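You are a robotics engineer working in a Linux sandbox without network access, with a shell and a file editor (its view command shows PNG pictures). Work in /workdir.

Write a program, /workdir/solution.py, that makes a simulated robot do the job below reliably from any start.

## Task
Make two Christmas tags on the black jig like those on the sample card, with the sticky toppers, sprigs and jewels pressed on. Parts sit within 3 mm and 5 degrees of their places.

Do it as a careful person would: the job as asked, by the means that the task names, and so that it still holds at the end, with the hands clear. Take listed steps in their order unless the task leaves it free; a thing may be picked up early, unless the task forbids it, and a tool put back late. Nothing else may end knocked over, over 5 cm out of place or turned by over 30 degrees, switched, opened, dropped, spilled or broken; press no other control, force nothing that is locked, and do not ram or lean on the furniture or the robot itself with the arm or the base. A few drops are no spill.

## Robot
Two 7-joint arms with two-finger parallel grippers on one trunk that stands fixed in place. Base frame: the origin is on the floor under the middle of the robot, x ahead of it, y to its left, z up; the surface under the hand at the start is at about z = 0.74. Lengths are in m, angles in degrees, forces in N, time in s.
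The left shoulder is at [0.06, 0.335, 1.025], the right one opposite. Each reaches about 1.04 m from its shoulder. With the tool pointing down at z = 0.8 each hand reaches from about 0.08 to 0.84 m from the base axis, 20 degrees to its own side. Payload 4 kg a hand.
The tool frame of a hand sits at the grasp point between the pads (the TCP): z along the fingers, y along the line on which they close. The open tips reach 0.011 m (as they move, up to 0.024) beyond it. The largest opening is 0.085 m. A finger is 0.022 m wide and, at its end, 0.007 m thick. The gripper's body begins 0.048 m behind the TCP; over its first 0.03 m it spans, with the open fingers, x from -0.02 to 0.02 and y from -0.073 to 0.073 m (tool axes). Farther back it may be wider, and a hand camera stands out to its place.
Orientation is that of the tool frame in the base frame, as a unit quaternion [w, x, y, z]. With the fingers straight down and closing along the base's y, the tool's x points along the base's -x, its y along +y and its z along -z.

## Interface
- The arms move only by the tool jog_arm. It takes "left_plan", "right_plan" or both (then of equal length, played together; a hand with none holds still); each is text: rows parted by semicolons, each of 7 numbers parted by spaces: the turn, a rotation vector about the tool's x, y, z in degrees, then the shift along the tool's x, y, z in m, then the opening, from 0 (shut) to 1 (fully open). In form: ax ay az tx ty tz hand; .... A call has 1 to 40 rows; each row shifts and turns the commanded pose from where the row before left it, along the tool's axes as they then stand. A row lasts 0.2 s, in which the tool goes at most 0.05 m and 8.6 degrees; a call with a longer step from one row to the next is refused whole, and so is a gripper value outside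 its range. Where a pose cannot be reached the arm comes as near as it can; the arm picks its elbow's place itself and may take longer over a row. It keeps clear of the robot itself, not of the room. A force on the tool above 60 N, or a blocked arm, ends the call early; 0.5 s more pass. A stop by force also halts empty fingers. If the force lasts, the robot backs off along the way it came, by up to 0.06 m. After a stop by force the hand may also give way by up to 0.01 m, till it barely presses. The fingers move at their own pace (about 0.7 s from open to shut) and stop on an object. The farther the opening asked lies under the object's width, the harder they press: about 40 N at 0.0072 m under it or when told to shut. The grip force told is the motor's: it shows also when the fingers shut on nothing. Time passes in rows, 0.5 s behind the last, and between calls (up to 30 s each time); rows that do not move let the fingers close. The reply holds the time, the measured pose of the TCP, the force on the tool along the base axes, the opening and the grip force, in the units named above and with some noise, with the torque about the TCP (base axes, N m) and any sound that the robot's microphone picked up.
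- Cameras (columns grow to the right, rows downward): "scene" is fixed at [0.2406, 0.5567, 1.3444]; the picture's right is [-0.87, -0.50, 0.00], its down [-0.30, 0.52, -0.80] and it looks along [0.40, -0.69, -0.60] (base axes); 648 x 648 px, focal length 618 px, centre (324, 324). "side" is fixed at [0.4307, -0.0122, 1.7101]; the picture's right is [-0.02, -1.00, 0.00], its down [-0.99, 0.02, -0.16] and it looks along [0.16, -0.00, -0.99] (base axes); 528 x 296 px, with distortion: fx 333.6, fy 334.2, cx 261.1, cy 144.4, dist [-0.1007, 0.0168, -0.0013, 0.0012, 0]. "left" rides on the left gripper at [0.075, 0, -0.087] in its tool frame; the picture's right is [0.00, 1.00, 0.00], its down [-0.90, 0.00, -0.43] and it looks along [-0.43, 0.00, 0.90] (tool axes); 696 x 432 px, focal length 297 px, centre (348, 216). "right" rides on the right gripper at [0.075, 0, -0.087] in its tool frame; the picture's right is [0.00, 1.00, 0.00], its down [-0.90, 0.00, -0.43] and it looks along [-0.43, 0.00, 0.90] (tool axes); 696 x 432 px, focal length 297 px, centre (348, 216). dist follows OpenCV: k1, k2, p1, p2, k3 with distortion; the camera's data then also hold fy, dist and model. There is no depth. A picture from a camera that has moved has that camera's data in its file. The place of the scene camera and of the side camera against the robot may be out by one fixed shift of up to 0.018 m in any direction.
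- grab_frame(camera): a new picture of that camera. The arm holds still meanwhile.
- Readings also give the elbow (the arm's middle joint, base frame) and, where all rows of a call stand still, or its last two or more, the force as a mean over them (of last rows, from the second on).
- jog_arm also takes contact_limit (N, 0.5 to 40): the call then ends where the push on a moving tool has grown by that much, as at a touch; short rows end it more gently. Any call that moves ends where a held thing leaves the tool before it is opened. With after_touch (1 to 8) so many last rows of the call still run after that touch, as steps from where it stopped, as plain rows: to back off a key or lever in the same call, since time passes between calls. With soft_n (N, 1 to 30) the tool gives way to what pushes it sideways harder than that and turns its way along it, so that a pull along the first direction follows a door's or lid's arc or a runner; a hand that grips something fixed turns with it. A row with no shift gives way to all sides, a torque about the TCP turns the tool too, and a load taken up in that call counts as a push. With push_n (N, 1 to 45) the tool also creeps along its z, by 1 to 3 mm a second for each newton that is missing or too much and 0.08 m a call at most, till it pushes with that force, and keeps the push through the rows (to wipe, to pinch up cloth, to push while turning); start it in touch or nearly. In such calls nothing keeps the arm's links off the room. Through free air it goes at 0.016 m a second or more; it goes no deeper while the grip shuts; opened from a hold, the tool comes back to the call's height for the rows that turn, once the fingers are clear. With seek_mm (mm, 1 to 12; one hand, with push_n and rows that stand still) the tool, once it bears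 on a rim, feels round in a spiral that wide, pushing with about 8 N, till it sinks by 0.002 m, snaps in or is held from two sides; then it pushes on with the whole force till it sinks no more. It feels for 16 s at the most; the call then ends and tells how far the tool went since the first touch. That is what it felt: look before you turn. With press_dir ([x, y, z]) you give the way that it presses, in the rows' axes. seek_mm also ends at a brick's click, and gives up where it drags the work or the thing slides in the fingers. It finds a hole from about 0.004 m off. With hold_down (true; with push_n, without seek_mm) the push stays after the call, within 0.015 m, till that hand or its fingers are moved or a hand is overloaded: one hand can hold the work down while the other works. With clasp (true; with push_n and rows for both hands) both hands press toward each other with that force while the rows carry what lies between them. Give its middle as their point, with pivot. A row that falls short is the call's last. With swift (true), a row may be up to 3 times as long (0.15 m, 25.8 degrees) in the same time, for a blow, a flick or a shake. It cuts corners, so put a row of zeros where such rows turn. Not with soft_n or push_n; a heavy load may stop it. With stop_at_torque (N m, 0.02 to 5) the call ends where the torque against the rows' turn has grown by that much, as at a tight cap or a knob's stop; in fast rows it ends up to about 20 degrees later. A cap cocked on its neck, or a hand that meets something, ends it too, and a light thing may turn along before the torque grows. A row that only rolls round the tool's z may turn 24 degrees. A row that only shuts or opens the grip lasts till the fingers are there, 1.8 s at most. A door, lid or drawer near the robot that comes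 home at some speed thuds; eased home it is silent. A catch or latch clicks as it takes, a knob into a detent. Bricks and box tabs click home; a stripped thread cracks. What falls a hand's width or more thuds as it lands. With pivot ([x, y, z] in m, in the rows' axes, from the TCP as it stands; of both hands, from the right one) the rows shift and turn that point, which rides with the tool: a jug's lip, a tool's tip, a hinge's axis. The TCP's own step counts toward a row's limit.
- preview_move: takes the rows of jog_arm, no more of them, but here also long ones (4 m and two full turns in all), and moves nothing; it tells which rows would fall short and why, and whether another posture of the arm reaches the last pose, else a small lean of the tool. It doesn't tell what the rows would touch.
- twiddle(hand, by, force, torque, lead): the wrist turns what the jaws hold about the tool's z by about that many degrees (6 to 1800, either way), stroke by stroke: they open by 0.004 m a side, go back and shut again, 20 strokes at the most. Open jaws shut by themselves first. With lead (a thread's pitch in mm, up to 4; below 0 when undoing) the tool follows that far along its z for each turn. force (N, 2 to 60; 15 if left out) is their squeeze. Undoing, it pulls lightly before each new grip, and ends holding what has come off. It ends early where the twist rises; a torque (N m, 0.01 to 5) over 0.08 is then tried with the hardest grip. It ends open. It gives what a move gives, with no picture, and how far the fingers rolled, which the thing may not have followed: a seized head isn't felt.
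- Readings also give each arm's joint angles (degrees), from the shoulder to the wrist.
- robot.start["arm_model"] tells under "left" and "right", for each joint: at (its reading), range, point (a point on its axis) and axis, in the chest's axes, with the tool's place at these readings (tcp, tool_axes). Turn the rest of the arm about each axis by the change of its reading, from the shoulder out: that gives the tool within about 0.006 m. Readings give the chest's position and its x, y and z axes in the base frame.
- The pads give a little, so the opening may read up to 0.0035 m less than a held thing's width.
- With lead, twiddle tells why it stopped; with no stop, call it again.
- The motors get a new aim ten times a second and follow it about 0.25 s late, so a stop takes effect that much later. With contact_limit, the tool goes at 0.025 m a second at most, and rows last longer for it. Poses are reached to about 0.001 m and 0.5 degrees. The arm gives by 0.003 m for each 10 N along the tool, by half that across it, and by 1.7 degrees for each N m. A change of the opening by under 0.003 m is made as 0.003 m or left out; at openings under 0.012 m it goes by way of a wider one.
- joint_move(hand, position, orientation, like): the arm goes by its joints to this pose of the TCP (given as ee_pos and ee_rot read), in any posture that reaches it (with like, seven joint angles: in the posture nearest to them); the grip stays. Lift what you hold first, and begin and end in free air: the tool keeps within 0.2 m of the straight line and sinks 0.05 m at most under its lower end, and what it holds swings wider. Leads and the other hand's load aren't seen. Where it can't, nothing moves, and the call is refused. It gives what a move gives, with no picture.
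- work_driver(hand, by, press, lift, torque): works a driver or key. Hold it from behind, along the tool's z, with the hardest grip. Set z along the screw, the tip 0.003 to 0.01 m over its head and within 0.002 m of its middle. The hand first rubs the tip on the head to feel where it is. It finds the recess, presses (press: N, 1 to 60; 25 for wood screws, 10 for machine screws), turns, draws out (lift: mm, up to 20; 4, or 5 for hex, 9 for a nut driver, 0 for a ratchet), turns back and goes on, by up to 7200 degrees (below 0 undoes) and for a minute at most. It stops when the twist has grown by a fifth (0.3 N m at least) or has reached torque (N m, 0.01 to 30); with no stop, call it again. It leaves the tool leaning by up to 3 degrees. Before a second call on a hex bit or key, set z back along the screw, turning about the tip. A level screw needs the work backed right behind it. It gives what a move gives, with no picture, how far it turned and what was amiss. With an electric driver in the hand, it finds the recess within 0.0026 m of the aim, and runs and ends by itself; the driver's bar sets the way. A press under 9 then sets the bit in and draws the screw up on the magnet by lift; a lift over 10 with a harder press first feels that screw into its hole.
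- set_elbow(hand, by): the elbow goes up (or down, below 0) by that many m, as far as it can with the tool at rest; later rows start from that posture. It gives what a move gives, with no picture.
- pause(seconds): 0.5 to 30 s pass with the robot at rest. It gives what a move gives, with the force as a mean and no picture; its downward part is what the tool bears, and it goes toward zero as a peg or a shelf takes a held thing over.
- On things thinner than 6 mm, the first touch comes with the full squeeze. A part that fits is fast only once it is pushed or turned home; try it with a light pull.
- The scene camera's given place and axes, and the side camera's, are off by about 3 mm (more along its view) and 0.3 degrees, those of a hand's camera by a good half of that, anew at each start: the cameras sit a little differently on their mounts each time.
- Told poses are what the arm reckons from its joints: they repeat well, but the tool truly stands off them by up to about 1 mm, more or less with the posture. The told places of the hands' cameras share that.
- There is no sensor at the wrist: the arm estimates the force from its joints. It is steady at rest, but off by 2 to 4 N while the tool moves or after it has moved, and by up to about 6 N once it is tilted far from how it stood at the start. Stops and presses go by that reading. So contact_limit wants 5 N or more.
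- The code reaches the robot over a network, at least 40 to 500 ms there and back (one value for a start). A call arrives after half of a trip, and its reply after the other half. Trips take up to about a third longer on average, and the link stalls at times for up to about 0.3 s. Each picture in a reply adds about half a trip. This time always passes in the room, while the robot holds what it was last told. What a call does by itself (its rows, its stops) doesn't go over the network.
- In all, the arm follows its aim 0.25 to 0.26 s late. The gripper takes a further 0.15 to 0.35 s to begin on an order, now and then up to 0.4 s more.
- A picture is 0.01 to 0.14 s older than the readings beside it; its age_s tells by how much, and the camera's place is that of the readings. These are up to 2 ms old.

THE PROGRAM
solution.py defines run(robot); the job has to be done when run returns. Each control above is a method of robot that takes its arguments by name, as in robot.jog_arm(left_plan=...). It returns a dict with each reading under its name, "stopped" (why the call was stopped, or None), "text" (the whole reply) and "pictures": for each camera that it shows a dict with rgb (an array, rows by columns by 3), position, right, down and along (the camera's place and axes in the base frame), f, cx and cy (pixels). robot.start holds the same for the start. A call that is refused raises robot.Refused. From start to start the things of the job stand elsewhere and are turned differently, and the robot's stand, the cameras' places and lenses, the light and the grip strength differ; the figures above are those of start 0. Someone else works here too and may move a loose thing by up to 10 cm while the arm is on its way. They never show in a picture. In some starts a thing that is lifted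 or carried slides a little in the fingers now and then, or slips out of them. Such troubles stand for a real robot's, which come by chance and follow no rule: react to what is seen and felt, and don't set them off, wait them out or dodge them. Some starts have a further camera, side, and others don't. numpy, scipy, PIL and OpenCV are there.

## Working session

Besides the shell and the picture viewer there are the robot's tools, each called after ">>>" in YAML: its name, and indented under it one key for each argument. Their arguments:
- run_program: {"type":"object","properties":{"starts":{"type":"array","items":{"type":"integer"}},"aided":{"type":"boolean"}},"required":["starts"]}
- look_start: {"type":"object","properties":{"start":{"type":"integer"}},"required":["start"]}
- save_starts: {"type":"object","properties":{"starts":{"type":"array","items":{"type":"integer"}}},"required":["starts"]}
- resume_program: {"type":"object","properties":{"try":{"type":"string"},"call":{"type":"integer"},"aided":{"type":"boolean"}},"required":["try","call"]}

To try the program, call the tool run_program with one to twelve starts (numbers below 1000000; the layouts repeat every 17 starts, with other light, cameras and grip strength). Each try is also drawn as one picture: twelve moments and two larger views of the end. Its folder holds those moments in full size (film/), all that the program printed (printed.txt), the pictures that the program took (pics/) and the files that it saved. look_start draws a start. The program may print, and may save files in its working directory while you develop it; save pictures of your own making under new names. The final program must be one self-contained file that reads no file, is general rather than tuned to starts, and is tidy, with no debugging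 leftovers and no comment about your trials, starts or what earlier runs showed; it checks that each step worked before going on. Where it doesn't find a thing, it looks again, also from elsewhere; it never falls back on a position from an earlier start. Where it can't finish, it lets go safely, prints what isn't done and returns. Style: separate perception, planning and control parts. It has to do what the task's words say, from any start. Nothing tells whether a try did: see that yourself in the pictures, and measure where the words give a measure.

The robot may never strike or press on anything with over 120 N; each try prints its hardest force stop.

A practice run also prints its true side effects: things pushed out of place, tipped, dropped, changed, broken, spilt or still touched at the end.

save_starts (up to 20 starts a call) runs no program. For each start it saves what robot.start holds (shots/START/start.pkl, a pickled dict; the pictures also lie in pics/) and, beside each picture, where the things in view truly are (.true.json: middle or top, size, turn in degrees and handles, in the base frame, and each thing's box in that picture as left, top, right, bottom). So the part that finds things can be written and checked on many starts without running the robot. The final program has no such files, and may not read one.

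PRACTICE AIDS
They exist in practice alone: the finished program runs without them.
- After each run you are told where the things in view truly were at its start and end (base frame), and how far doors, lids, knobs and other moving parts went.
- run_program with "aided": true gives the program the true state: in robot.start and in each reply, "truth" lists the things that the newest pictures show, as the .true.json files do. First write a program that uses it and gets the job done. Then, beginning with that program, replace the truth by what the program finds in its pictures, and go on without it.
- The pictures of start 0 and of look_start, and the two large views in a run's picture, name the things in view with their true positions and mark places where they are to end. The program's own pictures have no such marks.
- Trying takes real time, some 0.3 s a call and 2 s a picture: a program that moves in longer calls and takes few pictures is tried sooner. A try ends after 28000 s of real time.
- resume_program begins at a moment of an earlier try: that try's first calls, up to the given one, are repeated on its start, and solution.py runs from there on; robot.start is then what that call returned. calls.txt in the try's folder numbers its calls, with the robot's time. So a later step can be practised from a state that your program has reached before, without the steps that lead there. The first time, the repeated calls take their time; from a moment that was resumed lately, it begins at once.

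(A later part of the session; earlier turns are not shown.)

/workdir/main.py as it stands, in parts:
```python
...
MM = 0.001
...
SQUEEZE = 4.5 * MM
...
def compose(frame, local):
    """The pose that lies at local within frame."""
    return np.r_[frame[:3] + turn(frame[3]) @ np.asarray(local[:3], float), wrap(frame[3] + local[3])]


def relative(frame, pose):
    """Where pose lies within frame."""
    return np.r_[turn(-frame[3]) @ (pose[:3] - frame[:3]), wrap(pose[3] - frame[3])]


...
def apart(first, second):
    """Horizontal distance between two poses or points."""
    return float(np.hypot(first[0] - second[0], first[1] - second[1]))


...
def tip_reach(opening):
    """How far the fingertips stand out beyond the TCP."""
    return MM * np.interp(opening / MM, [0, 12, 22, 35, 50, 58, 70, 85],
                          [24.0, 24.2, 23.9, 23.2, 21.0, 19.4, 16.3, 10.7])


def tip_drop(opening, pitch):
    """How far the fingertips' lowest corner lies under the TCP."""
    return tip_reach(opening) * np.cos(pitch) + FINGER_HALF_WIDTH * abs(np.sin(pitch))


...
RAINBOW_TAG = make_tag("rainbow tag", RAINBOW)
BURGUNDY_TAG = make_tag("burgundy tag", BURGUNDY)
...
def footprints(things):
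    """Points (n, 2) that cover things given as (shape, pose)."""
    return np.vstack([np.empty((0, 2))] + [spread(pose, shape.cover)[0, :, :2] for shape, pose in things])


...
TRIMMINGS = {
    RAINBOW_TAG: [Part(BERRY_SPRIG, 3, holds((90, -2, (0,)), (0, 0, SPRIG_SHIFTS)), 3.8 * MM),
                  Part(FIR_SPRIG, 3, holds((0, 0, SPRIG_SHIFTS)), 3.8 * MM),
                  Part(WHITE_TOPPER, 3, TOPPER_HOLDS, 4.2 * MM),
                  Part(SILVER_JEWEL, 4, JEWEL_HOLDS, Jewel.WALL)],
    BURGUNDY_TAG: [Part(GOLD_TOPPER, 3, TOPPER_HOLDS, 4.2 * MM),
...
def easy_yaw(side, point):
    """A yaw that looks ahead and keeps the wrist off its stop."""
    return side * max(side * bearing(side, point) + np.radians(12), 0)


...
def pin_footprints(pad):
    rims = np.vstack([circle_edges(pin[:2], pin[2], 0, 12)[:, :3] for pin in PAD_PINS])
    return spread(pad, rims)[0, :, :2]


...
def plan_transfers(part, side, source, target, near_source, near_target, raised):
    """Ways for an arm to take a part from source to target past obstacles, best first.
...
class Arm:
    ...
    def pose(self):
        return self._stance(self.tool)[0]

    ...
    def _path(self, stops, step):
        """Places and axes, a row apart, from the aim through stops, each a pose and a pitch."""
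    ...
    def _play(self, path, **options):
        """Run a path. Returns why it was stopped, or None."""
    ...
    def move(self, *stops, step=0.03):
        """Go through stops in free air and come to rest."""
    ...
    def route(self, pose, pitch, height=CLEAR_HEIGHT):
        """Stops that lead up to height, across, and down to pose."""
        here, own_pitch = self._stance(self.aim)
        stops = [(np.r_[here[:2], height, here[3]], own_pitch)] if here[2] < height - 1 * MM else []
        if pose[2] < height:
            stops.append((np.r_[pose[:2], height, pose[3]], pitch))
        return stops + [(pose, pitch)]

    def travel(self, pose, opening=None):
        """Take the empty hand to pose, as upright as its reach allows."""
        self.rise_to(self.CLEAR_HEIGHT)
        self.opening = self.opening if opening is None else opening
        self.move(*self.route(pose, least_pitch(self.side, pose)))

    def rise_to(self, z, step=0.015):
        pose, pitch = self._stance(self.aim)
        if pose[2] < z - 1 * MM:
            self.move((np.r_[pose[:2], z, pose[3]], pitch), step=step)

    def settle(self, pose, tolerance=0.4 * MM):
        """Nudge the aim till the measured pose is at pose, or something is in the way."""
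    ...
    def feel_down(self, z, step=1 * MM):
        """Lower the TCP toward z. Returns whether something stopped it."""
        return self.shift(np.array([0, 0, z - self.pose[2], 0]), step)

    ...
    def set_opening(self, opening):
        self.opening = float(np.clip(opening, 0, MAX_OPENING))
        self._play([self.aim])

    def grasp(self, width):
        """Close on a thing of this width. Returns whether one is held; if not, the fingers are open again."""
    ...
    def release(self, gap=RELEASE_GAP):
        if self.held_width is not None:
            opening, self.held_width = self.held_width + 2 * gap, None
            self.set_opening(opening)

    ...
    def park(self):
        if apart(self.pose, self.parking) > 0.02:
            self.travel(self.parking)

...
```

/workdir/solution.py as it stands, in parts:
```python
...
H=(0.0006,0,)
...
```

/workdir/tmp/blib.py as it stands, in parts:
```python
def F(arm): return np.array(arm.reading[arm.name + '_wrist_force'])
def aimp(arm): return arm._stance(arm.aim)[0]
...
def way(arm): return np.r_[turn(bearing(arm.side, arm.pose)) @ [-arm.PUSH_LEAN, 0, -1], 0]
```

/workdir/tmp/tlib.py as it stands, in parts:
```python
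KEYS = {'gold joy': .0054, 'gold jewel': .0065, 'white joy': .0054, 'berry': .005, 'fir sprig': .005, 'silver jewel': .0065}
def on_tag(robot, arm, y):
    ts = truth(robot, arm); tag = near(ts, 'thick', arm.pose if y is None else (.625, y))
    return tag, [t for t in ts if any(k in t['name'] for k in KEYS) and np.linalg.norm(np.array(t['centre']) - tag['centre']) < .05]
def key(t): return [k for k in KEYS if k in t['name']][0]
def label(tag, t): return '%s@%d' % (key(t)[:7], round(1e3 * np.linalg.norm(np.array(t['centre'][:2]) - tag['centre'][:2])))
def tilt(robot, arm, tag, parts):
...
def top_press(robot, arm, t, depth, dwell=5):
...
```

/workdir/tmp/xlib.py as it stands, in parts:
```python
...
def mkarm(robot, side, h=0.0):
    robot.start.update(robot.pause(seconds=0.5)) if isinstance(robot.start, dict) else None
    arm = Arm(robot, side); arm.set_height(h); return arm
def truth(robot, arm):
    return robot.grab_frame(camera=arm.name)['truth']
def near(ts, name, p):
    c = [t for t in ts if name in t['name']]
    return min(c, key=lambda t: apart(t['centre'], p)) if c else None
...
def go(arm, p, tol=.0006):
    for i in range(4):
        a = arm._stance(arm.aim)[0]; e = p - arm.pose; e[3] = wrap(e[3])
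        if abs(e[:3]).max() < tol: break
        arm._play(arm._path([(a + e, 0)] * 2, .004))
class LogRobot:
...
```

>>> resume_program:
  try: "022_start1"
  call: 348
  aided: true

```text
start 1: the program ran to its end; ended at 705 s after 91 calls; force stops 0; side effects: joy rainbow is still touched; joy burgundy is still touched; picture: runs/029_start1/film.png
truly, at the start (base frame, m): thick rainbow tag middle [0.689, 0.242, 0.763], turned -90.0 degrees; white joy topper middle [0.539, 0.209, 0.765], turned -90.0 degrees; fir sprig middle [0.724, 0.171, 0.765], turned -90.0 degrees; berry sprig middle [0.669, 0.17, 0.765], turned -90.0 degrees; silver jewel middle [0.614, 0.169, 0.765], turned -90.0 degrees; thick burgundy tag middle [0.719, -0.196, 0.763], turned -81.0 degrees; gold joy topper middle [0.565, -0.188, 0.765], turned -81.0 degrees; gold jewel middle [0.741, -0.118, 0.765], turned -81.0 degrees; gold jewel middle [0.687, -0.127, 0.765], turned -81.0 degrees; gold jewel middle [0.633, -0.136, 0.765], turned -81.0 degrees; rainbow trimmings board middle [0.624, 0.209, 0.751], turned -90.0 degrees; burgundy trimmings board middle [0.649, -0.174, 0.751], turned -81.0 degrees; letter s block middle [0.595, -0.29, 0.752], turned -85.0 degrees; red album page middle [0.609, 0.38, 0.757], turned -90.0 degrees; letter r block middle [0.595, -0.355, 0.752], turned -88.0 degrees; letter x block middle [0.675, -0.29, 0.752], turned -93.0 degrees
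truly, at the end (base frame, m): thick rainbow tag middle [0.422, 0.299, 0.936], turned -90.0 degrees; white joy topper middle [0.418, 0.299, 0.94], turned -90.0 degrees; fir sprig middle [0.452, 0.302, 0.94], turned -83.0 degrees; berry sprig middle [0.38, 0.308, 0.94], turned -91.0 degrees; silver jewel middle [0.391, 0.28, 0.941], turned 18.0 degrees; thick burgundy tag middle [0.42, -0.3, 0.936], turned -90.0 degrees; gold joy topper middle [0.417, -0.301, 0.939], turned -89.0 degrees; gold jewel middle [0.453, -0.286, 0.94], turned -89.0 degrees; gold jewel middle [0.392, -0.317, 0.94], turned -89.0 degrees; gold jewel middle [0.38, -0.294, 0.94], turned -90.0 degrees; letter s block middle [0.595, -0.29, 0.752], turned -85.0 degrees; letter r block middle [0.595, -0.355, 0.752], turned -88.0 degrees; red album page middle [0.609, 0.38, 0.757], turned -90.0 degrees; rainbow trimmings board middle [0.624, 0.208, 0.751], turned -90.0 degrees; letter x block middle [0.675, -0.29, 0.752], turned -93.0 degrees; red wedge middle [0.675, -0.355, 0.75], turned -90.0 degrees
   gold joy F [-1.4 -1.5  9.6] 
   gold jewel F [-0.7  0.4 11.4] 
   gold jewel F [-0.6 -1.5 11.7] 
   gold jewel F [-0.1  0.2 11.7] 
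KEPT 4 of 4 lost []
   white joy F [-0.4 -1.1 11.5] 
   fir sprig F [-0.2 -0.4 12.2] 
   berry F [-1.4  0.4 12.6] 
   silver jewel F [-1.5  1.6 13. ] 
KEPT 4 of 4 lost []
```

```bash
cd /workdir && ls runs | tail -3 && cat > tmp/x15.py <<'EOF'
def run(robot):
    robot = LogRobot(robot)
    arms = {-1: mkarm(robot, -1, H[0]), 1: mkarm(robot, 1, H[1])}
    for side, y in ((-1, -.017), (1, .069)):
        arm = arms[side]; arm.PUSH_LEAN = .28
        arm.travel(np.array([.64, y, .86, 0])); tag, parts = on_tag(robot, arm, y)
        for t in parts * 3:
            if top_press(robot, arm, t, 9): arm.set_opening(.014)
        tilt(robot, arm, tag, parts)
EOF
grep calib runs/022_start3/printed.txt; H=$(grep calib runs/022_start3/printed.txt | awk '{printf "%s,", $4/1000}'); (cat main.py tmp/xlib.py tmp/blib.py tmp/tlib.py; echo "H=($H)"; cat tmp/x15.py) > solution.py; grep '^H=' solution.py
```

```text
027_start1
028_start1
029_start1
calib right h 0.6 mount [2.2 1.1 0.8] gains [1.02 1.01 0.97] jig (625.3 24.5 740.0 0.2) t 41.2
calib left h 0.0 mount [ 0.1 -1.1  3.3] gains [1.04 1.   0.96] jig (624.8 25.3 740.0 0.2) t 78.0
H=(0.0006,0,)
```

>>> resume_program:
  try: "022_start3"
  call: 345
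  aided: true

```text
start 3: the program ran to its end; ended at 937 s after 217 calls; force stops 0; side effects: none; picture: runs/030_start3/film.png
truly, at the start (base frame, m): thick rainbow tag middle [0.726, 0.254, 0.763], turned -86.0 degrees; white joy topper middle [0.579, 0.211, 0.765], turned -86.0 degrees; fir sprig middle [0.766, 0.184, 0.765], turned -86.0 degrees; berry sprig middle [0.711, 0.18, 0.765], turned -86.0 degrees; silver jewel middle [0.656, 0.176, 0.765], turned -86.0 degrees; thick burgundy tag middle [0.793, -0.191, 0.763], turned -85.0 degrees; gold joy topper middle [0.641, -0.172, 0.765], turned -85.0 degrees; gold jewel middle [0.822, -0.116, 0.765], turned -85.0 degrees; gold jewel middle [0.767, -0.121, 0.765], turned -85.0 degrees; gold jewel middle [0.712, -0.126, 0.765], turned -85.0 degrees; letter s block middle [0.595, -0.29, 0.752], turned -85.0 degrees; letter x block middle [0.675, -0.29, 0.752], turned -93.0 degrees; letter r block middle [0.595, -0.355, 0.752], turned -88.0 degrees; burgundy trimmings board middle [0.726, -0.164, 0.751], turned -85.0 degrees; red wedge middle [0.675, -0.355, 0.75], turned -90.0 degrees; rainbow trimmings board middle [0.664, 0.217, 0.751], turned -86.0 degrees
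truly, at the end (base frame, m): thick rainbow tag middle [0.63, 0.091, 0.76], turned -77.0 degrees; white joy topper middle [0.627, 0.09, 0.763], turned -78.0 degrees; fir sprig middle [0.66, 0.101, 0.761], turned -70.0 degrees; berry sprig middle [0.59, 0.091, 0.765], turned -77.0 degrees; silver jewel middle [0.608, 0.091, 0.765], turned 73.0 degrees; thick burgundy tag middle [0.594, -0.022, 0.757], turned -103.0 degrees; gold joy topper middle [0.592, -0.02, 0.761], turned -102.0 degrees; gold jewel middle [0.556, -0.007, 0.761], turned 112.0 degrees; gold jewel middle [0.563, -0.032, 0.761], turned -66.0 degrees; gold jewel middle [0.622, -0.018, 0.761], turned -95.0 degrees; letter s block middle [0.595, -0.29, 0.752], turned -85.0 degrees; letter r block middle [0.595, -0.355, 0.752], turned -88.0 degrees; red album page middle [0.609, 0.38, 0.757], turned -90.0 degrees; letter x block middle [0.675, -0.29, 0.752], turned -93.0 degrees; rainbow trimmings board middle [0.663, 0.218, 0.751], turned -86.0 degrees; red wedge middle [0.675, -0.355, 0.75], turned -90.0 degrees
   gold joy F [-0.4 -1.3 13. ] 
   gold jewel F [-0.9 -1.1 11. ] 
   gold jewel F [-0.8 -1.1 11.6] 
   gold jewel F [-1.8 -1.4 10.4] STUCK
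   gold joy F [-2. -1. 14.] STUCK
   gold jewel F [ 0.   0.9 10.2] 
   gold jewel F [0.4 1.5 9.5] 
   gold jewel F [1.3 0.5 2.1] 
   gold joy F [-1.1 -2.3 12.6] 
   gold jewel F [-0.2  0.1  9.8] 
   gold jewel F [ 0.3 -0.8  8.9] 
   gold jewel F [ 0.9 -0.3  1.5] 
KEPT 4 of 4 lost ['gold je@35']
   white joy F [-3.6  3.1 11.3] STUCK
   fir sprig F [-6.6  3.3 18.5] STUCK
   berry F [ 1.1  3.  14.3] 
   silver jewel F [-2.3  2.6  9.3] 
   white joy F [-0.6 -0.6 14.7] 
   fir sprig F [-0.1 -0.4  4. ] 
   berry F [ 0.1 -0.2 12.6] 
   silver jewel F [-2.   0.3  9.8] 
   white joy F [-0.6 -1.9 11.4] 
   fir sprig F [-3.2 -0.1  4. ] 
   berry F [ 0.3  0.1 12. ] STUCK
   silver jewel F [-2.6  2.6 16.1] STUCK
KEPT 4 of 4 lost ['silver @35']
```

```bash
cd /workdir && cat >> tmp/tlib.py <<'EOF'
def one_press(robot, arm, t, depth, opening=.045, dwell=4, jitter=np.zeros(4)):
    spot = np.r_[t['centre'][:2], .758 + KEYS[key(t)] + tip_reach(opening), 0] + jitter
    top = compose(spot, [0, arm.side * (opening / 2 + .0035), 0, 0])
    arm.opening = opening; arm.move(*arm.route(top + [0, 0, .003, 0], 0, top[2] + .008)); go(arm, top + [0, 0, .002, 0]); f0 = F(arm)
    w = way(arm); a = aimp(arm); touch = a + [0, 0, top[2] - arm.pose[2], 0]
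    path = arm._path([(touch, 0), (touch + depth * MM * w, 0)], .0015); arm._play(path + path[-1:] * dwell); f = F(arm) - f0; z = arm.pose[2] - top[2]; wd = arm.width
    path = arm._path([(touch, 0), (touch + [0, 0, .004, 0], 0)], .0015); arm._play(path + path[-1:])
    u = near(truth(robot, arm), t['name'], t['centre'])
    stuck = u['foot_top_z'][0] > .7595 or u['tilt'] > 2
    return stuck, '%s %.0f/%.0f z%.1f w%.1f%s' % (key(t)[:6], np.hypot(*f[:2]), f[2], z * 1e3, wd * 1e3, ' STUCK' if stuck else '')
EOF
cat > tmp/x16.py <<'EOF'
def run(robot):
    robot = LogRobot(robot); rng = np.random.default_rng(1)
    arms = {-1: mkarm(robot, -1, H[0]), 1: mkarm(robot, 1, H[1])}
    for side, y in ((-1, -.017), (1, .069)):
        arm = arms[side]; arm.PUSH_LEAN = .28
        arm.travel(np.array([.64, y, .86, 0])); tag, parts = on_tag(robot, arm, y); stuck = False
        for r in range(6):
            out = []
            for t in parts:
                stuck, text = one_press(robot, arm, t, 9, jitter=rng.uniform(-1, 1, 4) * [.001, .001, 0, .1]); out.append(text)
                if stuck: break
            print('; '.join(out))
            if stuck: break
        if not stuck: tilt(robot, arm, tag, parts)
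        else: arm.park()
EOF
(cat main.py tmp/xlib.py tmp/blib.py tmp/tlib.py; echo "H=(0.0006,0)"; cat tmp/x16.py) > solution.py
```

```text
(no output)
```

>>> resume_program:
  try: "022_start3"
  call: 345
  aided: true

```text
start 3: the program ran to its end; ended at 1000 s after 245 calls; force stops 0; side effects: joy stone s is still touched; joy gold is still touched; picture: runs/031_start3/film.png
truly, at the start (base frame, m): thick rainbow tag middle [0.726, 0.254, 0.763], turned -86.0 degrees; white joy topper middle [0.579, 0.211, 0.765], turned -86.0 degrees; fir sprig middle [0.766, 0.184, 0.765], turned -86.0 degrees; berry sprig middle [0.711, 0.18, 0.765], turned -86.0 degrees; silver jewel middle [0.656, 0.176, 0.765], turned -86.0 degrees; thick burgundy tag middle [0.793, -0.191, 0.763], turned -85.0 degrees; gold joy topper middle [0.641, -0.172, 0.765], turned -85.0 degrees; gold jewel middle [0.822, -0.116, 0.765], turned -85.0 degrees; gold jewel middle [0.767, -0.121, 0.765], turned -85.0 degrees; gold jewel middle [0.712, -0.126, 0.765], turned -85.0 degrees; letter s block middle [0.595, -0.29, 0.752], turned -85.0 degrees; letter x block middle [0.675, -0.29, 0.752], turned -93.0 degrees; letter r block middle [0.595, -0.355, 0.752], turned -88.0 degrees; burgundy trimmings board middle [0.726, -0.164, 0.751], turned -85.0 degrees; red wedge middle [0.675, -0.355, 0.75], turned -90.0 degrees; rainbow trimmings board middle [0.664, 0.217, 0.751], turned -86.0 degrees
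truly, at the end (base frame, m): thick rainbow tag middle [0.624, 0.069, 0.757], turned -90.0 degrees; white joy topper middle [0.621, 0.068, 0.761], turned -90.0 degrees; fir sprig middle [0.655, 0.072, 0.76], turned -82.0 degrees; berry sprig middle [0.585, 0.077, 0.76], turned -90.0 degrees; silver jewel middle [0.436, 0.36, 0.975], turned 97.0 degrees; thick burgundy tag middle [0.44, -0.362, 0.973], turned -126.0 degrees; gold joy topper middle [0.438, -0.36, 0.976], turned -126.0 degrees; gold jewel middle [0.411, -0.333, 0.977], turned 88.0 degrees; gold jewel middle [0.407, -0.359, 0.974], turned -89.0 degrees; gold jewel middle [0.474, -0.37, 0.979], turned -125.0 degrees; letter r block middle [0.595, -0.355, 0.752], turned -88.0 degrees; red album page middle [0.609, 0.38, 0.757], turned -90.0 degrees; letter s block middle [0.595, -0.29, 0.752], turned -85.0 degrees; red wedge middle [0.675, -0.355, 0.75], turned -90.0 degrees; type holder middle [0.655, -0.48, 0.748], turned -90.0 degrees; gold album cover middle [0.695, 0.38, 0.757], turned -90.0 degrees
gold j 1/9 z-1.5 w45.9; gold j 1/10 z-1.5 w46.2; gold j 1/10 z-1.7 w46.2; gold j 1/10 z-1.1 w45.9
gold j 2/9 z-1.6 w45.9; gold j 2/11 z-1.8 w46.2; gold j 2/10 z-1.5 w46.2; gold j 2/9 z-1.0 w45.9
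gold j 1/10 z-1.9 w46.2; gold j 2/10 z-1.6 w46.2; gold j 2/10 z-1.7 w46.2; gold j 1/10 z-0.9 w45.6
gold j 2/8 z-1.6 w45.9; gold j 2/9 z-1.5 w45.9; gold j 2/11 z-1.5 w46.2; gold j 2/9 z-1.6 w46.2
gold j 1/10 z-1.6 w45.9; gold j 2/11 z-1.5 w46.2; gold j 2/9 z-1.6 w45.9; gold j 1/9 z-1.4 w45.9
gold j 2/9 z-1.8 w45.9 STUCK
white  3/10 z-1.8 w46.2; fir sp 2/10 z-1.4 w46.2; berry 4/12 z-2.2 w47.3; silver 1/10 z-1.6 w46.9
white  2/7 z-1.7 w46.9; fir sp 4/9 z-1.8 w46.9; berry 2/11 z-1.6 w46.9; silver 2/10 z-2.0 w47.3
white  0/11 z-1.7 w46.2; fir sp 1/11 z-1.8 w46.9; berry 2/10 z-1.8 w46.9; silver 2/10 z-1.9 w46.9
white  1/11 z-1.5 w46.2; fir sp 3/10 z-1.3 w46.2; berry 2/11 z-2.1 w47.3; silver 1/10 z-1.2 w46.2
white  3/11 z-1.7 w46.9; fir sp 3/11 z-1.5 w46.9; berry 1/10 z-2.0 w47.3; silver 2/9 z-1.2 w46.2
white  4/10 z-1.6 w46.2; fir sp 6/8 z-1.6 w46.9; berry 3/9 z-2.0 w47.3; silver 3/10 z-1.8 w46.9 STUCK
```

```bash
cd /workdir && cat >> tmp/tlib.py <<'EOF'
def shut_press(robot, arm, t, depth, dwell=4, jitter=np.zeros(4), low=0.):
    top = np.r_[t['centre'][:2], .758 + KEYS[key(t)] + tip_reach(0) + low, 0] + jitter
    arm.opening = 0; arm.move(*arm.route(top + [0, 0, .003, 0], 0, top[2] + .006)); go(arm, top + [0, 0, .002, 0]); f0 = F(arm)
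    w = way(arm); a = aimp(arm); touch = a + [0, 0, top[2] - arm.pose[2], 0]
    path = arm._path([(touch, 0), (touch + depth * MM * w, 0)], .0015); arm._play(path + path[-1:] * dwell); f = F(arm) - f0; z = arm.pose[2] - top[2]
    path = arm._path([(touch, 0), (touch + [0, 0, .004, 0], 0)], .0015); arm._play(path + path[-1:])
    u = near(truth(robot, arm), t['name'], t['centre'])
    stuck = u['foot_top_z'][0] > .7595 or u['tilt'] > 2
    return stuck, '%s %.1f z%.1f%s' % (key(t)[:6], f[2], z * 1e3, ' STUCK' if stuck else '')
EOF
cat > tmp/x17.py <<'EOF'
def run(robot):
    robot = LogRobot(robot); rng = np.random.default_rng(2)
    arms = {-1: mkarm(robot, -1, H[0]), 1: mkarm(robot, 1, H[1])}
    for side, y in ((-1, -.017), (1, .069)):
        arm = arms[side]; arm.PUSH_LEAN = .28
        arm.travel(np.array([.64, y, .86, 0])); tag, parts = on_tag(robot, arm, y); stuck = False
        for r in range(8):
            out = []
            for t in parts:
                stuck, text = shut_press(robot, arm, t, 3.8, jitter=rng.uniform(-1, 1, 4) * [.001, .001, 0, .1]); out.append(text)
                if stuck: break
            print('; '.join(out))
            if stuck: break
        if not stuck: tilt(robot, arm, tag, parts)
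        else: arm.park()
EOF
(cat main.py tmp/xlib.py tmp/blib.py tmp/tlib.py; echo "H=(0.0006,0)"; cat tmp/x17.py) > solution.py
```

```text
(no output)
```

>>> resume_program:
  try: "022_start3"
  call: 345
  aided: true

```text
start 3: the program ran to its end; ended at 899 s after 222 calls; force stops 0; side effects: joy rainbow is still touched; joy stone a is still touched; picture: runs/032_start3/film.png
truly, at the start (base frame, m): thick rainbow tag middle [0.726, 0.254, 0.763], turned -86.0 degrees; white joy topper middle [0.579, 0.211, 0.765], turned -86.0 degrees; fir sprig middle [0.766, 0.184, 0.765], turned -86.0 degrees; berry sprig middle [0.711, 0.18, 0.765], turned -86.0 degrees; silver jewel middle [0.656, 0.176, 0.765], turned -86.0 degrees; thick burgundy tag middle [0.793, -0.191, 0.763], turned -85.0 degrees; gold joy topper middle [0.641, -0.172, 0.765], turned -85.0 degrees; gold jewel middle [0.822, -0.116, 0.765], turned -85.0 degrees; gold jewel middle [0.767, -0.121, 0.765], turned -85.0 degrees; gold jewel middle [0.712, -0.126, 0.765], turned -85.0 degrees; letter s block middle [0.595, -0.29, 0.752], turned -85.0 degrees; letter x block middle [0.675, -0.29, 0.752], turned -93.0 degrees; letter r block middle [0.595, -0.355, 0.752], turned -88.0 degrees; burgundy trimmings board middle [0.726, -0.164, 0.751], turned -85.0 degrees; red wedge middle [0.675, -0.355, 0.75], turned -90.0 degrees; rainbow trimmings board middle [0.664, 0.217, 0.751], turned -86.0 degrees
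truly, at the end (base frame, m): thick rainbow tag middle [0.419, 0.3, 0.938], turned -91.0 degrees; white joy topper middle [0.416, 0.3, 0.941], turned -91.0 degrees; fir sprig middle [0.45, 0.303, 0.941], turned -83.0 degrees; berry sprig middle [0.38, 0.309, 0.941], turned -91.0 degrees; silver jewel middle [0.389, 0.283, 0.942], turned 53.0 degrees; thick burgundy tag middle [0.624, -0.018, 0.757], turned -90.0 degrees; gold joy topper middle [0.621, -0.017, 0.761], turned -90.0 degrees; gold jewel middle [0.596, -0.035, 0.761], turned -53.0 degrees; gold jewel middle [0.656, -0.004, 0.761], turned -89.0 degrees; red album page middle [0.609, 0.38, 0.757], turned -90.0 degrees; letter r block middle [0.595, -0.355, 0.752], turned -88.0 degrees; letter s block middle [0.595, -0.29, 0.752], turned -85.0 degrees; rainbow trimmings board middle [0.663, 0.218, 0.751], turned -86.0 degrees; gold album cover middle [0.695, 0.38, 0.757], turned -90.0 degrees; page rest middle [0.695, 0.38, 0.748], turned -90.0 degrees; red wedge middle [0.675, -0.355, 0.75], turned -90.0 degrees
gold j 3.8 z-0.7; gold j 7.2 z-0.5; gold j 6.0 z-0.5; gold j 4.1 z-0.3
gold j 6.8 z-0.5; gold j 5.6 z-0.6 STUCK
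white  3.8 z-1.0; fir sp 6.5 z-0.5; berry 5.1 z-0.6; silver 4.3 z-0.4
white  3.9 z-0.9; fir sp 5.1 z-0.2; berry 4.5 z-0.5; silver 4.8 z-0.5
white  6.2 z-0.8; fir sp 4.0 z-0.2; berry 4.7 z-0.5; silver 5.7 z-0.4
white  2.8 z-0.8; fir sp 5.0 z-0.6; berry 7.8 z-0.6; silver 6.7 z-0.6
white  3.9 z-0.7; fir sp 4.6 z-0.5; berry 4.7 z-0.7; silver 5.1 z-0.5
white  5.7 z-0.9; fir sp 5.4 z-0.6; berry 5.7 z-0.5; silver 5.2 z-0.4
white  3.2 z-0.9; fir sp 2.3 z-0.4; berry 5.7 z-0.5; silver 4.5 z-0.6
white  3.8 z-0.9; fir sp 2.0 z-0.5; berry 5.2 z-0.3; silver 4.2 z-0.4
KEPT 4 of 4 lost []
```

```bash
cd /workdir && cat >> tmp/tlib.py <<'EOF'
def edge_press(robot, arm, t, depth, pitch=np.radians(20), dwell=4, jitter=np.zeros(4)):
    spot = np.r_[t['centre'][:2], .758 + KEYS[key(t)], 0] + jitter; spot[3] += easy_yaw(arm.side, spot)
    top = compose(spot, [-(.024 * np.sin(pitch) - .011 * np.cos(pitch)), 0, tip_drop(0, pitch), 0])
    arm.opening = 0; arm.move(*arm.route(top + [0, 0, .003, 0], pitch, top[2] + .006)); arm.settle(top + [0, 0, .002, 0], .0006); f0 = F(arm)
    w = way(arm); a = aimp(arm); touch = a + [0, 0, top[2] - arm.pose[2], 0]
    path = arm._path([(touch, pitch), (touch + depth * MM * w, pitch)], .0015); arm._play(path + path[-1:] * dwell); f = F(arm) - f0; z = arm.pose[2] - top[2]
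    path = arm._path([(touch, pitch), (touch + [0, 0, .004, 0], pitch)], .0015); arm._play(path + path[-1:])
    u = near(truth(robot, arm), t['name'], t['centre'])
    stuck = u['foot_top_z'][0] > .7595 or u['tilt'] > 2
    return stuck, '%s %.0f/%.0f z%.1f d%.0f%s' % (key(t)[:6], np.hypot(*f[:2]), f[2], z * 1e3, apart(u['centre'], t['centre']) * 1e3, ' STUCK' if stuck else '')
EOF
sed 's/shut_press(robot, arm, t, 3.8/edge_press(robot, arm, t, 9/' tmp/x17.py > tmp/x18.py
(cat main.py tmp/xlib.py tmp/blib.py tmp/tlib.py; echo "H=(0.0006,0)"; cat tmp/x18.py) > solution.py
```

```text
(no output)
```

>>> resume_program:
  try: "022_start3"
  call: 345
  aided: true

```text
start 3: the program ran to its end; ended at 760 s after 110 calls; force stops 0; side effects: joy stone s is still touched; joy gold is still touched; picture: runs/033_start3/film.png
truly, at the start (base frame, m): thick rainbow tag middle [0.726, 0.254, 0.763], turned -86.0 degrees; white joy topper middle [0.579, 0.211, 0.765], turned -86.0 degrees; fir sprig middle [0.766, 0.184, 0.765], turned -86.0 degrees; berry sprig middle [0.711, 0.18, 0.765], turned -86.0 degrees; silver jewel middle [0.656, 0.176, 0.765], turned -86.0 degrees; thick burgundy tag middle [0.793, -0.191, 0.763], turned -85.0 degrees; gold joy topper middle [0.641, -0.172, 0.765], turned -85.0 degrees; gold jewel middle [0.822, -0.116, 0.765], turned -85.0 degrees; gold jewel middle [0.767, -0.121, 0.765], turned -85.0 degrees; gold jewel middle [0.712, -0.126, 0.765], turned -85.0 degrees; letter s block middle [0.595, -0.29, 0.752], turned -85.0 degrees; letter x block middle [0.675, -0.29, 0.752], turned -93.0 degrees; letter r block middle [0.595, -0.355, 0.752], turned -88.0 degrees; burgundy trimmings board middle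 [0.726, -0.164, 0.751], turned -85.0 degrees; red wedge middle [0.675, -0.355, 0.75], turned -90.0 degrees; rainbow trimmings board middle [0.664, 0.217, 0.751], turned -86.0 degrees
truly, at the end (base frame, m): thick rainbow tag middle [0.624, 0.068, 0.757], turned -90.0 degrees; white joy topper middle [0.621, 0.068, 0.761], turned -90.0 degrees; fir sprig middle [0.655, 0.072, 0.76], turned -82.0 degrees; berry sprig middle [0.584, 0.076, 0.76], turned -89.0 degrees; silver jewel middle [0.41, 0.371, 0.973], turned 88.0 degrees; thick burgundy tag middle [0.412, -0.377, 0.971], turned -119.0 degrees; gold joy topper middle [0.411, -0.374, 0.974], turned -119.0 degrees; gold jewel middle [0.381, -0.35, 0.975], turned 97.0 degrees; gold jewel middle [0.382, -0.375, 0.984], turned -81.0 degrees; gold jewel middle [0.447, -0.38, 0.967], turned -118.0 degrees; letter r block middle [0.595, -0.355, 0.752], turned -88.0 degrees; red album page middle [0.609, 0.38, 0.757], turned -90.0 degrees; letter s block middle [0.595, -0.29, 0.752], turned -85.0 degrees; red wedge middle [0.675, -0.355, 0.75], turned -90.0 degrees; type holder middle [0.655, -0.48, 0.748], turned -90.0 degrees; gold album cover middle [0.695, 0.38, 0.757], turned -90.0 degrees
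gold j 1/11 z-0.8 d0; gold j 1/11 z-0.6 d1; gold j 2/10 z-0.6 d0; gold j 1/11 z-0.3 d0
gold j 2/10 z-0.8 d0; gold j 1/11 z-0.6 d0; gold j 1/11 z-0.7 d0; gold j 3/12 z-0.4 d0
gold j 1/11 z-0.8 d0 STUCK
white  2/10 z-1.0 d0; fir sp 2/11 z-0.9 d0; berry 3/12 z-0.7 d2; silver 1/14 z-0.7 d2
white  1/11 z-0.9 d1; fir sp 4/10 z-0.9 d1; berry 2/13 z-1.0 d2; silver 2/10 z-0.8 d1 STUCK
```

```bash
cd /workdir && cat >> tmp/tlib.py <<'EOF'
PARTS = {'gold joy': TRIMMINGS[BURGUNDY_TAG][0], 'gold jewel': TRIMMINGS[BURGUNDY_TAG][1], 'white joy': TRIMMINGS[RAINBOW_TAG][2], 'berry': TRIMMINGS[RAINBOW_TAG][0], 'fir sprig': TRIMMINGS[RAINBOW_TAG][1], 'silver jewel': TRIMMINGS[RAINBOW_TAG][3]}
def tpose(t): return np.r_[t['centre'][:2], .758, np.radians(t['yaw'] + 90)]
def plans_for(arm, tag, parts):
    out = []
    for t in parts:
        fixed = np.vstack([footprints([(PARTS[key(o)].shape, tpose(o)) for o in parts if o is not t]), pin_footprints(tpose(tag))])
        out.append(plan_transfers(PARTS[key(t)], arm.side, tpose(t), tpose(t), fixed, fixed, False)[0])
    return out
def relay(robot, arm, t, plan, finish):
    """Grip a laid part, twist it loose, lift it and lay it again."""
    g = plan.grip; tcp = compose(tpose(t) + [0, 0, .0004, plan.spin], g.pose); w = g.width
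    arm.opening = w + 2 * plan.gap; arm.move(*arm.route(tcp + [0, 0, .008, 0], 0, tcp[2] + .012)); go(arm, tcp + [0, 0, .007, 0]); go(arm, tcp, .0005)
    arm.set_opening(w - SQUEEZE); arm.held_width = arm.width; p0 = arm.pose
    a = aimp(arm); tw = np.array([0, 0, .0005, np.radians(5)])
    arm._play(arm._path([(a + tw, 0), (a + tw * [1, 1, 1, -1], 0), (a + [0, 0, .003, 0], 0)], .002)); go(arm, np.r_[tcp[:2], p0[2] + .003, tcp[3]])
    info = finish(arm, p0[2])
    arm.rise_to(tcp[2] + .012, step=.004)
    return info
def press_rows(arm, z, depth, dwell):
    w = way(arm); f0 = F(arm); touch = aimp(arm) + [0, 0, z - arm.pose[2], 0]
    path = arm._path([(touch, 0), (touch + depth * MM * w, 0)], .001); arm._play(path + path[-1:] * dwell)
    return touch, '%.0f/%.1f c%.1f' % (np.hypot(*(F(arm) - f0)[:2]), (F(arm) - f0)[2], (arm.tip_height - .758) * 1e3)
def open_loaded(depth):
    def finish(arm, z):
        touch, info = press_rows(arm, z, depth, 4); arm.release()
        arm._play(arm._path([(touch, 0)], .002)); return info
    return finish
def unload_first(depth, keep=0):
    def finish(arm, z):
        touch, info = press_rows(arm, z, depth, 4)
        path = arm._path([(touch + keep * MM * way(arm), 0)], .001); arm._play(path + path[-1:]); arm.release(); return info
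    return finish
def tilt_back(robot, arm, tag, parts):
    side = arm.side; tcp = np.r_[tag['centre'][:2], .756 - .005 + tip_reach(.058), np.radians(tag['yaw'] + 90)]
    arm.opening = .064; arm.move(*arm.route(tcp + [0, 0, .018, 0], 0, tcp[2] + .02)); go(arm, tcp + [0, 0, .012, 0]); go(arm, tcp); arm.grasp(.058); p0 = arm.pose
    arm.move((tcp + [0, 0, .015, 0], 0), step=.004)
    away = np.array([.5, side * .1, .9, 0])
    arm.move((away, 0), (away + [.05, 0, 0, 0], np.radians(72)), step=.03)
    ts = truth(robot, arm); t2 = near(ts, 'thick', arm.pose)
    arm.move((away, 0), (tcp + [0, 0, .03, 0], 0), (tcp + [0, 0, .009, 0], 0), step=.03); go(arm, p0 + [0, 0, .008, 0], .0004); arm.feel_down(p0[2] - .001); arm.release(); arm.rise_to(.83)
    tag2, after = on_tag(robot, arm, tag['centre'][1])
    rel = lambda a, b: relative(tpose(b), tpose(a))
    lost = [label(tag, p) for p in parts if not any(a['name'] == p['name'] and apart(rel(a, tag2), rel(p, tag)) < .0025 for a in after)]
    return 'tilt %d lost %s z%s' % (t2['tilt'], lost, tag2['foot_top_z'][1])
def rounds(robot, arm, y, finishes):
    arm.PUSH_LEAN = .28; arm.travel(np.array([.64, y, .84, 0])); tag, parts = on_tag(robot, arm, y); plans = plans_for(arm, tag, parts)
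    places = [relative(tpose(tag), tpose(t)) for t in parts]; spins = [p.spin + tpose(t)[3] for p, t in zip(plans, parts)]
    for name, finish in finishes:
        tag, now = on_tag(robot, arm, y); infos = []
        for t, plan, place, spin in zip(parts, plans, places, spins):
            u = near(now, t['name'], compose(tpose(tag), place))
            if u is None or apart(u['centre'], compose(tpose(tag), place)) > .004: continue
            if 'jewel' in t['name']: plan.spin = spin - tpose(u)[3]
            infos.append(relay(robot, arm, u, plan, finish))
        arm.rise_to(.83); tag, now = on_tag(robot, arm, y)
        print(name, len(now), '; '.join(infos), '|', tilt_back(robot, arm, tag, now))
    arm.park()
EOF
cat > tmp/x19.py <<'EOF'
def run(robot):
    robot = LogRobot(robot)
    arms = {-1: mkarm(robot, -1, H[0]), 1: mkarm(robot, 1, H[1])}
    for side, y in ((-1, -.017), (1, .069)):
        try: rounds(robot, arms[side], y, [('open6', open_loaded(5))] * 4)
        except Trouble as e: print(e); arms[side].release(); arms[side].park()
EOF
(cat main.py tmp/xlib.py tmp/blib.py tmp/tlib.py; echo "H=(0.0006,0)"; cat tmp/x19.py) > solution.py
```

```text
(no output)
```

>>> resume_program:
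  try: "022_start3"
  call: 345
  aided: true

```text
start 3: the program ran to its end; ended at 765 s after 121 calls; force stops 0; side effects: none; picture: runs/034_start3/film.png
truly, at the start (base frame, m): thick rainbow tag middle [0.726, 0.254, 0.763], turned -86.0 degrees; white joy topper middle [0.579, 0.211, 0.765], turned -86.0 degrees; fir sprig middle [0.766, 0.184, 0.765], turned -86.0 degrees; berry sprig middle [0.711, 0.18, 0.765], turned -86.0 degrees; silver jewel middle [0.656, 0.176, 0.765], turned -86.0 degrees; thick burgundy tag middle [0.793, -0.191, 0.763], turned -85.0 degrees; gold joy topper middle [0.641, -0.172, 0.765], turned -85.0 degrees; gold jewel middle [0.822, -0.116, 0.765], turned -85.0 degrees; gold jewel middle [0.767, -0.121, 0.765], turned -85.0 degrees; gold jewel middle [0.712, -0.126, 0.765], turned -85.0 degrees; letter s block middle [0.595, -0.29, 0.752], turned -85.0 degrees; letter x block middle [0.675, -0.29, 0.752], turned -93.0 degrees; letter r block middle [0.595, -0.355, 0.752], turned -88.0 degrees; burgundy trimmings board middle [0.726, -0.164, 0.751], turned -85.0 degrees; red wedge middle [0.675, -0.355, 0.75], turned -90.0 degrees; rainbow trimmings board middle [0.664, 0.217, 0.751], turned -86.0 degrees
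truly, at the end (base frame, m): thick rainbow tag middle [0.625, 0.068, 0.757], turned -89.0 degrees; white joy topper middle [0.623, 0.068, 0.761], turned -91.0 degrees; fir sprig middle [0.656, 0.071, 0.761], turned -82.0 degrees; berry sprig middle [0.586, 0.076, 0.76], turned -89.0 degrees; silver jewel middle [0.595, 0.05, 0.761], turned 54.0 degrees; thick burgundy tag middle [0.625, -0.018, 0.757], turned -90.0 degrees; gold joy topper middle [0.601, -0.02, 0.761], turned -100.0 degrees; gold jewel middle [0.584, -0.013, 0.761], turned 125.0 degrees; gold jewel middle [0.522, -0.092, 0.743], turned -17.0 degrees; letter r block middle [0.595, -0.355, 0.752], turned -88.0 degrees; red album page middle [0.609, 0.38, 0.757], turned -90.0 degrees; letter s block middle [0.595, -0.29, 0.752], turned -85.0 degrees; red wedge middle [0.675, -0.355, 0.75], turned -90.0 degrees; type holder middle [0.655, -0.48, 0.748], turned -90.0 degrees; gold album cover middle [0.695, 0.38, 0.757], turned -90.0 degrees; letter x block middle [0.675, -0.29, 0.752], turned -93.0 degrees
open6 4 2/7.3 c1.6; 2/8.4 c1.0; 2/6.9 c1.4; 1/4.1 c0.6 | tilt 72 lost ['gold jo@4', 'gold je@32', 'gold je@34'] z0.758
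it slipped from the fingers
it slipped from the fingers
```

```bash
cd /workdir && cat >> tmp/tlib.py <<'EOF'
def press2(robot, arm, t, depth, twist=0., dwell=2, yaw=None, ahead=.006, jitter=np.zeros(4), lift=.004):
    """Press with the front of the shut tips; twist about the part's middle while easing off."""
    spot = np.r_[t['centre'][:2], .758 + KEYS[key(t)] + tip_reach(0), 0] + jitter
    spot[3] += arm.side * np.pi / 2 if key(t) in ('berry', 'fir sprig') else easy_yaw(arm.side, spot)
    at = lambda dz, tw=0, dxy=np.zeros(4): compose(spot + [0, 0, dz, tw] + dxy, [-ahead, 0, 0, 0])
    if apart(arm.pose, at(0)) > .003 or arm.pose[2] > spot[2] + .006:
        arm.opening = 0; arm.move(*arm.route(at(.003), 0, spot[2] + .006))
    go(arm, at(.002)); f0 = F(arm)
    bias = aimp(arm) - arm.pose; bias[3] = 0; w = depth * MM * way(arm)
    path = arm._path([(at(0) + bias, 0), (at(0, 0, w) + bias, 0)], .0015); arm._play(path + path[-1:] * dwell); f = F(arm) - f0
    path = []
    if twist:
        for s in np.linspace(0, 1, 4)[1:]: path.append(at(0, arm.side * twist * s, w) + bias)
        for s in np.linspace(0, 1, 6)[1:]: path.append(at(0, arm.side * twist * (1 - s), w * (1 - s)) + bias)
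    else: path = [at(0) + bias]
    path = arm._path([(p, 0) for p in path + [at(lift) + bias]], .0015 if not twist else .004); arm._play(path + path[-1:])
    ts = truth(robot, arm); u = near(ts, t['name'], t['centre']); tag = near(ts, 'thick', t['centre'])
    stuck = u['foot_top_z'][0] > .7595 or u['tilt'] > 2
    return stuck, '%s %.0f%s' % (key(t)[:6], f[2], ' STUCK(tag z%d t%d)' % (tag['foot_top_z'][1] * 1e3, tag['tilt']) if stuck else '') + (' d%.0f/%d' % (apart(u['centre'], t['centre']) * 1e3, u['yaw'] - t['yaw']) if twist or stuck else '')
EOF
cat > tmp/x20.py <<'EOF'
def run(robot):
    robot = LogRobot(robot); rng = np.random.default_rng(3)
    arms = {-1: mkarm(robot, -1, H[0]), 1: mkarm(robot, 1, H[1])}
    for side, y, n in ((-1, -.017, 12), (1, .069, 6)):
        arm = arms[side]; arm.PUSH_LEAN = .28
        arm.travel(np.array([.64, y, .86, 0])); tag, parts = on_tag(robot, arm, y); stuck = False; count = 0
        for r in range(n):
            for t in parts:
                t = near(truth(robot, arm), t['name'], t['centre']) or t if r % 3 == 2 else t
                stuck, text = press2(robot, arm, t, 11, dwell=5, jitter=rng.uniform(-1, 1, 4) * [.0005, .0005, 0, .05]); count += 1
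                if stuck:
                    out = [text]
                    for k in range(4):
                        stuck, text = press2(robot, arm, t, 5.5, np.radians(20)); out.append(text)
                        if not stuck: break
                    if not stuck:
                        arm.rise_to(.83); tag, now = on_tag(robot, arm, y); out.append(tilt_back(robot, arm, tag, now)); tag, parts = on_tag(robot, arm, y)
                    print(count, ' -> '.join(out)); break
            if stuck: break
        print('presses', count); arm.park()
EOF
(cat main.py tmp/xlib.py tmp/blib.py tmp/tlib.py; echo "H=(0.0006,0)"; cat tmp/x20.py) > solution.py
```

```text
(no output)
```

>>> resume_program:
  try: "022_start3"
  call: 345
  aided: true

```text
start 3: the program ran to its end; ended at 1052 s after 288 calls; force stops 0; side effects: joy stone a is still touched; picture: runs/035_start3/film.png
truly, at the start (base frame, m): thick rainbow tag middle [0.726, 0.254, 0.763], turned -86.0 degrees; white joy topper middle [0.579, 0.211, 0.765], turned -86.0 degrees; fir sprig middle [0.766, 0.184, 0.765], turned -86.0 degrees; berry sprig middle [0.711, 0.18, 0.765], turned -86.0 degrees; silver jewel middle [0.656, 0.176, 0.765], turned -86.0 degrees; thick burgundy tag middle [0.793, -0.191, 0.763], turned -85.0 degrees; gold joy topper middle [0.641, -0.172, 0.765], turned -85.0 degrees; gold jewel middle [0.822, -0.116, 0.765], turned -85.0 degrees; gold jewel middle [0.767, -0.121, 0.765], turned -85.0 degrees; gold jewel middle [0.712, -0.126, 0.765], turned -85.0 degrees; letter s block middle [0.595, -0.29, 0.752], turned -85.0 degrees; letter x block middle [0.675, -0.29, 0.752], turned -93.0 degrees; letter r block middle [0.595, -0.355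, 0.752], turned -88.0 degrees; burgundy trimmings board middle [0.726, -0.164, 0.751], turned -85.0 degrees; red wedge middle [0.675, -0.355, 0.75], turned -90.0 degrees; rainbow trimmings board middle [0.664, 0.217, 0.751], turned -86.0 degrees
truly, at the end (base frame, m): thick rainbow tag middle [0.624, 0.069, 0.757], turned -90.0 degrees; white joy topper middle [0.62, 0.069, 0.761], turned -95.0 degrees; fir sprig middle [0.655, 0.072, 0.76], turned -82.0 degrees; berry sprig middle [0.584, 0.077, 0.76], turned -90.0 degrees; thick burgundy tag middle [0.624, -0.018, 0.757], turned -90.0 degrees; gold joy topper middle [0.621, -0.017, 0.761], turned -89.0 degrees; gold jewel middle [0.596, -0.035, 0.761], turned -53.0 degrees; gold jewel middle [0.655, -0.003, 0.761], turned -80.0 degrees; letter r block middle [0.595, -0.355, 0.752], turned -88.0 degrees; red album page middle [0.609, 0.38, 0.757], turned -90.0 degrees; letter s block middle [0.595, -0.29, 0.752], turned -85.0 degrees; red wedge middle [0.675, -0.355, 0.75], turned -90.0 degrees; type holder middle [0.655, -0.48, 0.748], turned -90.0 degrees; gold album cover middle [0.695, 0.38, 0.757], turned -90.0 degrees; letter x block middle [0.675, -0.29, 0.752], turned -93.0 degrees; page rest middle [0.695, 0.38, 0.748], turned -90.0 degrees
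4 gold j 14 STUCK(tag z763 t2) d0/0 -> gold j 7 STUCK(tag z763 t3) d1/1 -> gold j 6 STUCK(tag z758 t0) d1/4 -> gold j 6 STUCK(tag z763 t2) d1/5 -> gold j 7 d1/9 -> tilt 72 lost [] z0.758
14 gold j 14 STUCK(tag z763 t3) d0/0 -> gold j 8 STUCK(tag z762 t2) d0/0 -> gold j 8 STUCK(tag z762 t2) d0/0 -> gold j 5 STUCK(tag z758 t0) d1/-1 -> gold j 8 STUCK(tag z763 t3) d1/0
presses 14
1 white  16 STUCK(tag z767 t9) d1/1 -> white  8 d0/-1 -> tilt 72 lost ['silver @35'] z0.758
2 white  14 STUCK(tag z766 t4) d1/0 -> white  6 d1/0 -> tilt 72 lost [] z0.758
3 white  14 STUCK(tag z765 t4) d1/0 -> white  6 STUCK(tag z758 t0) d3/-5 -> white  6 d2/-5 -> tilt 72 lost [] z0.758
presses 12
```

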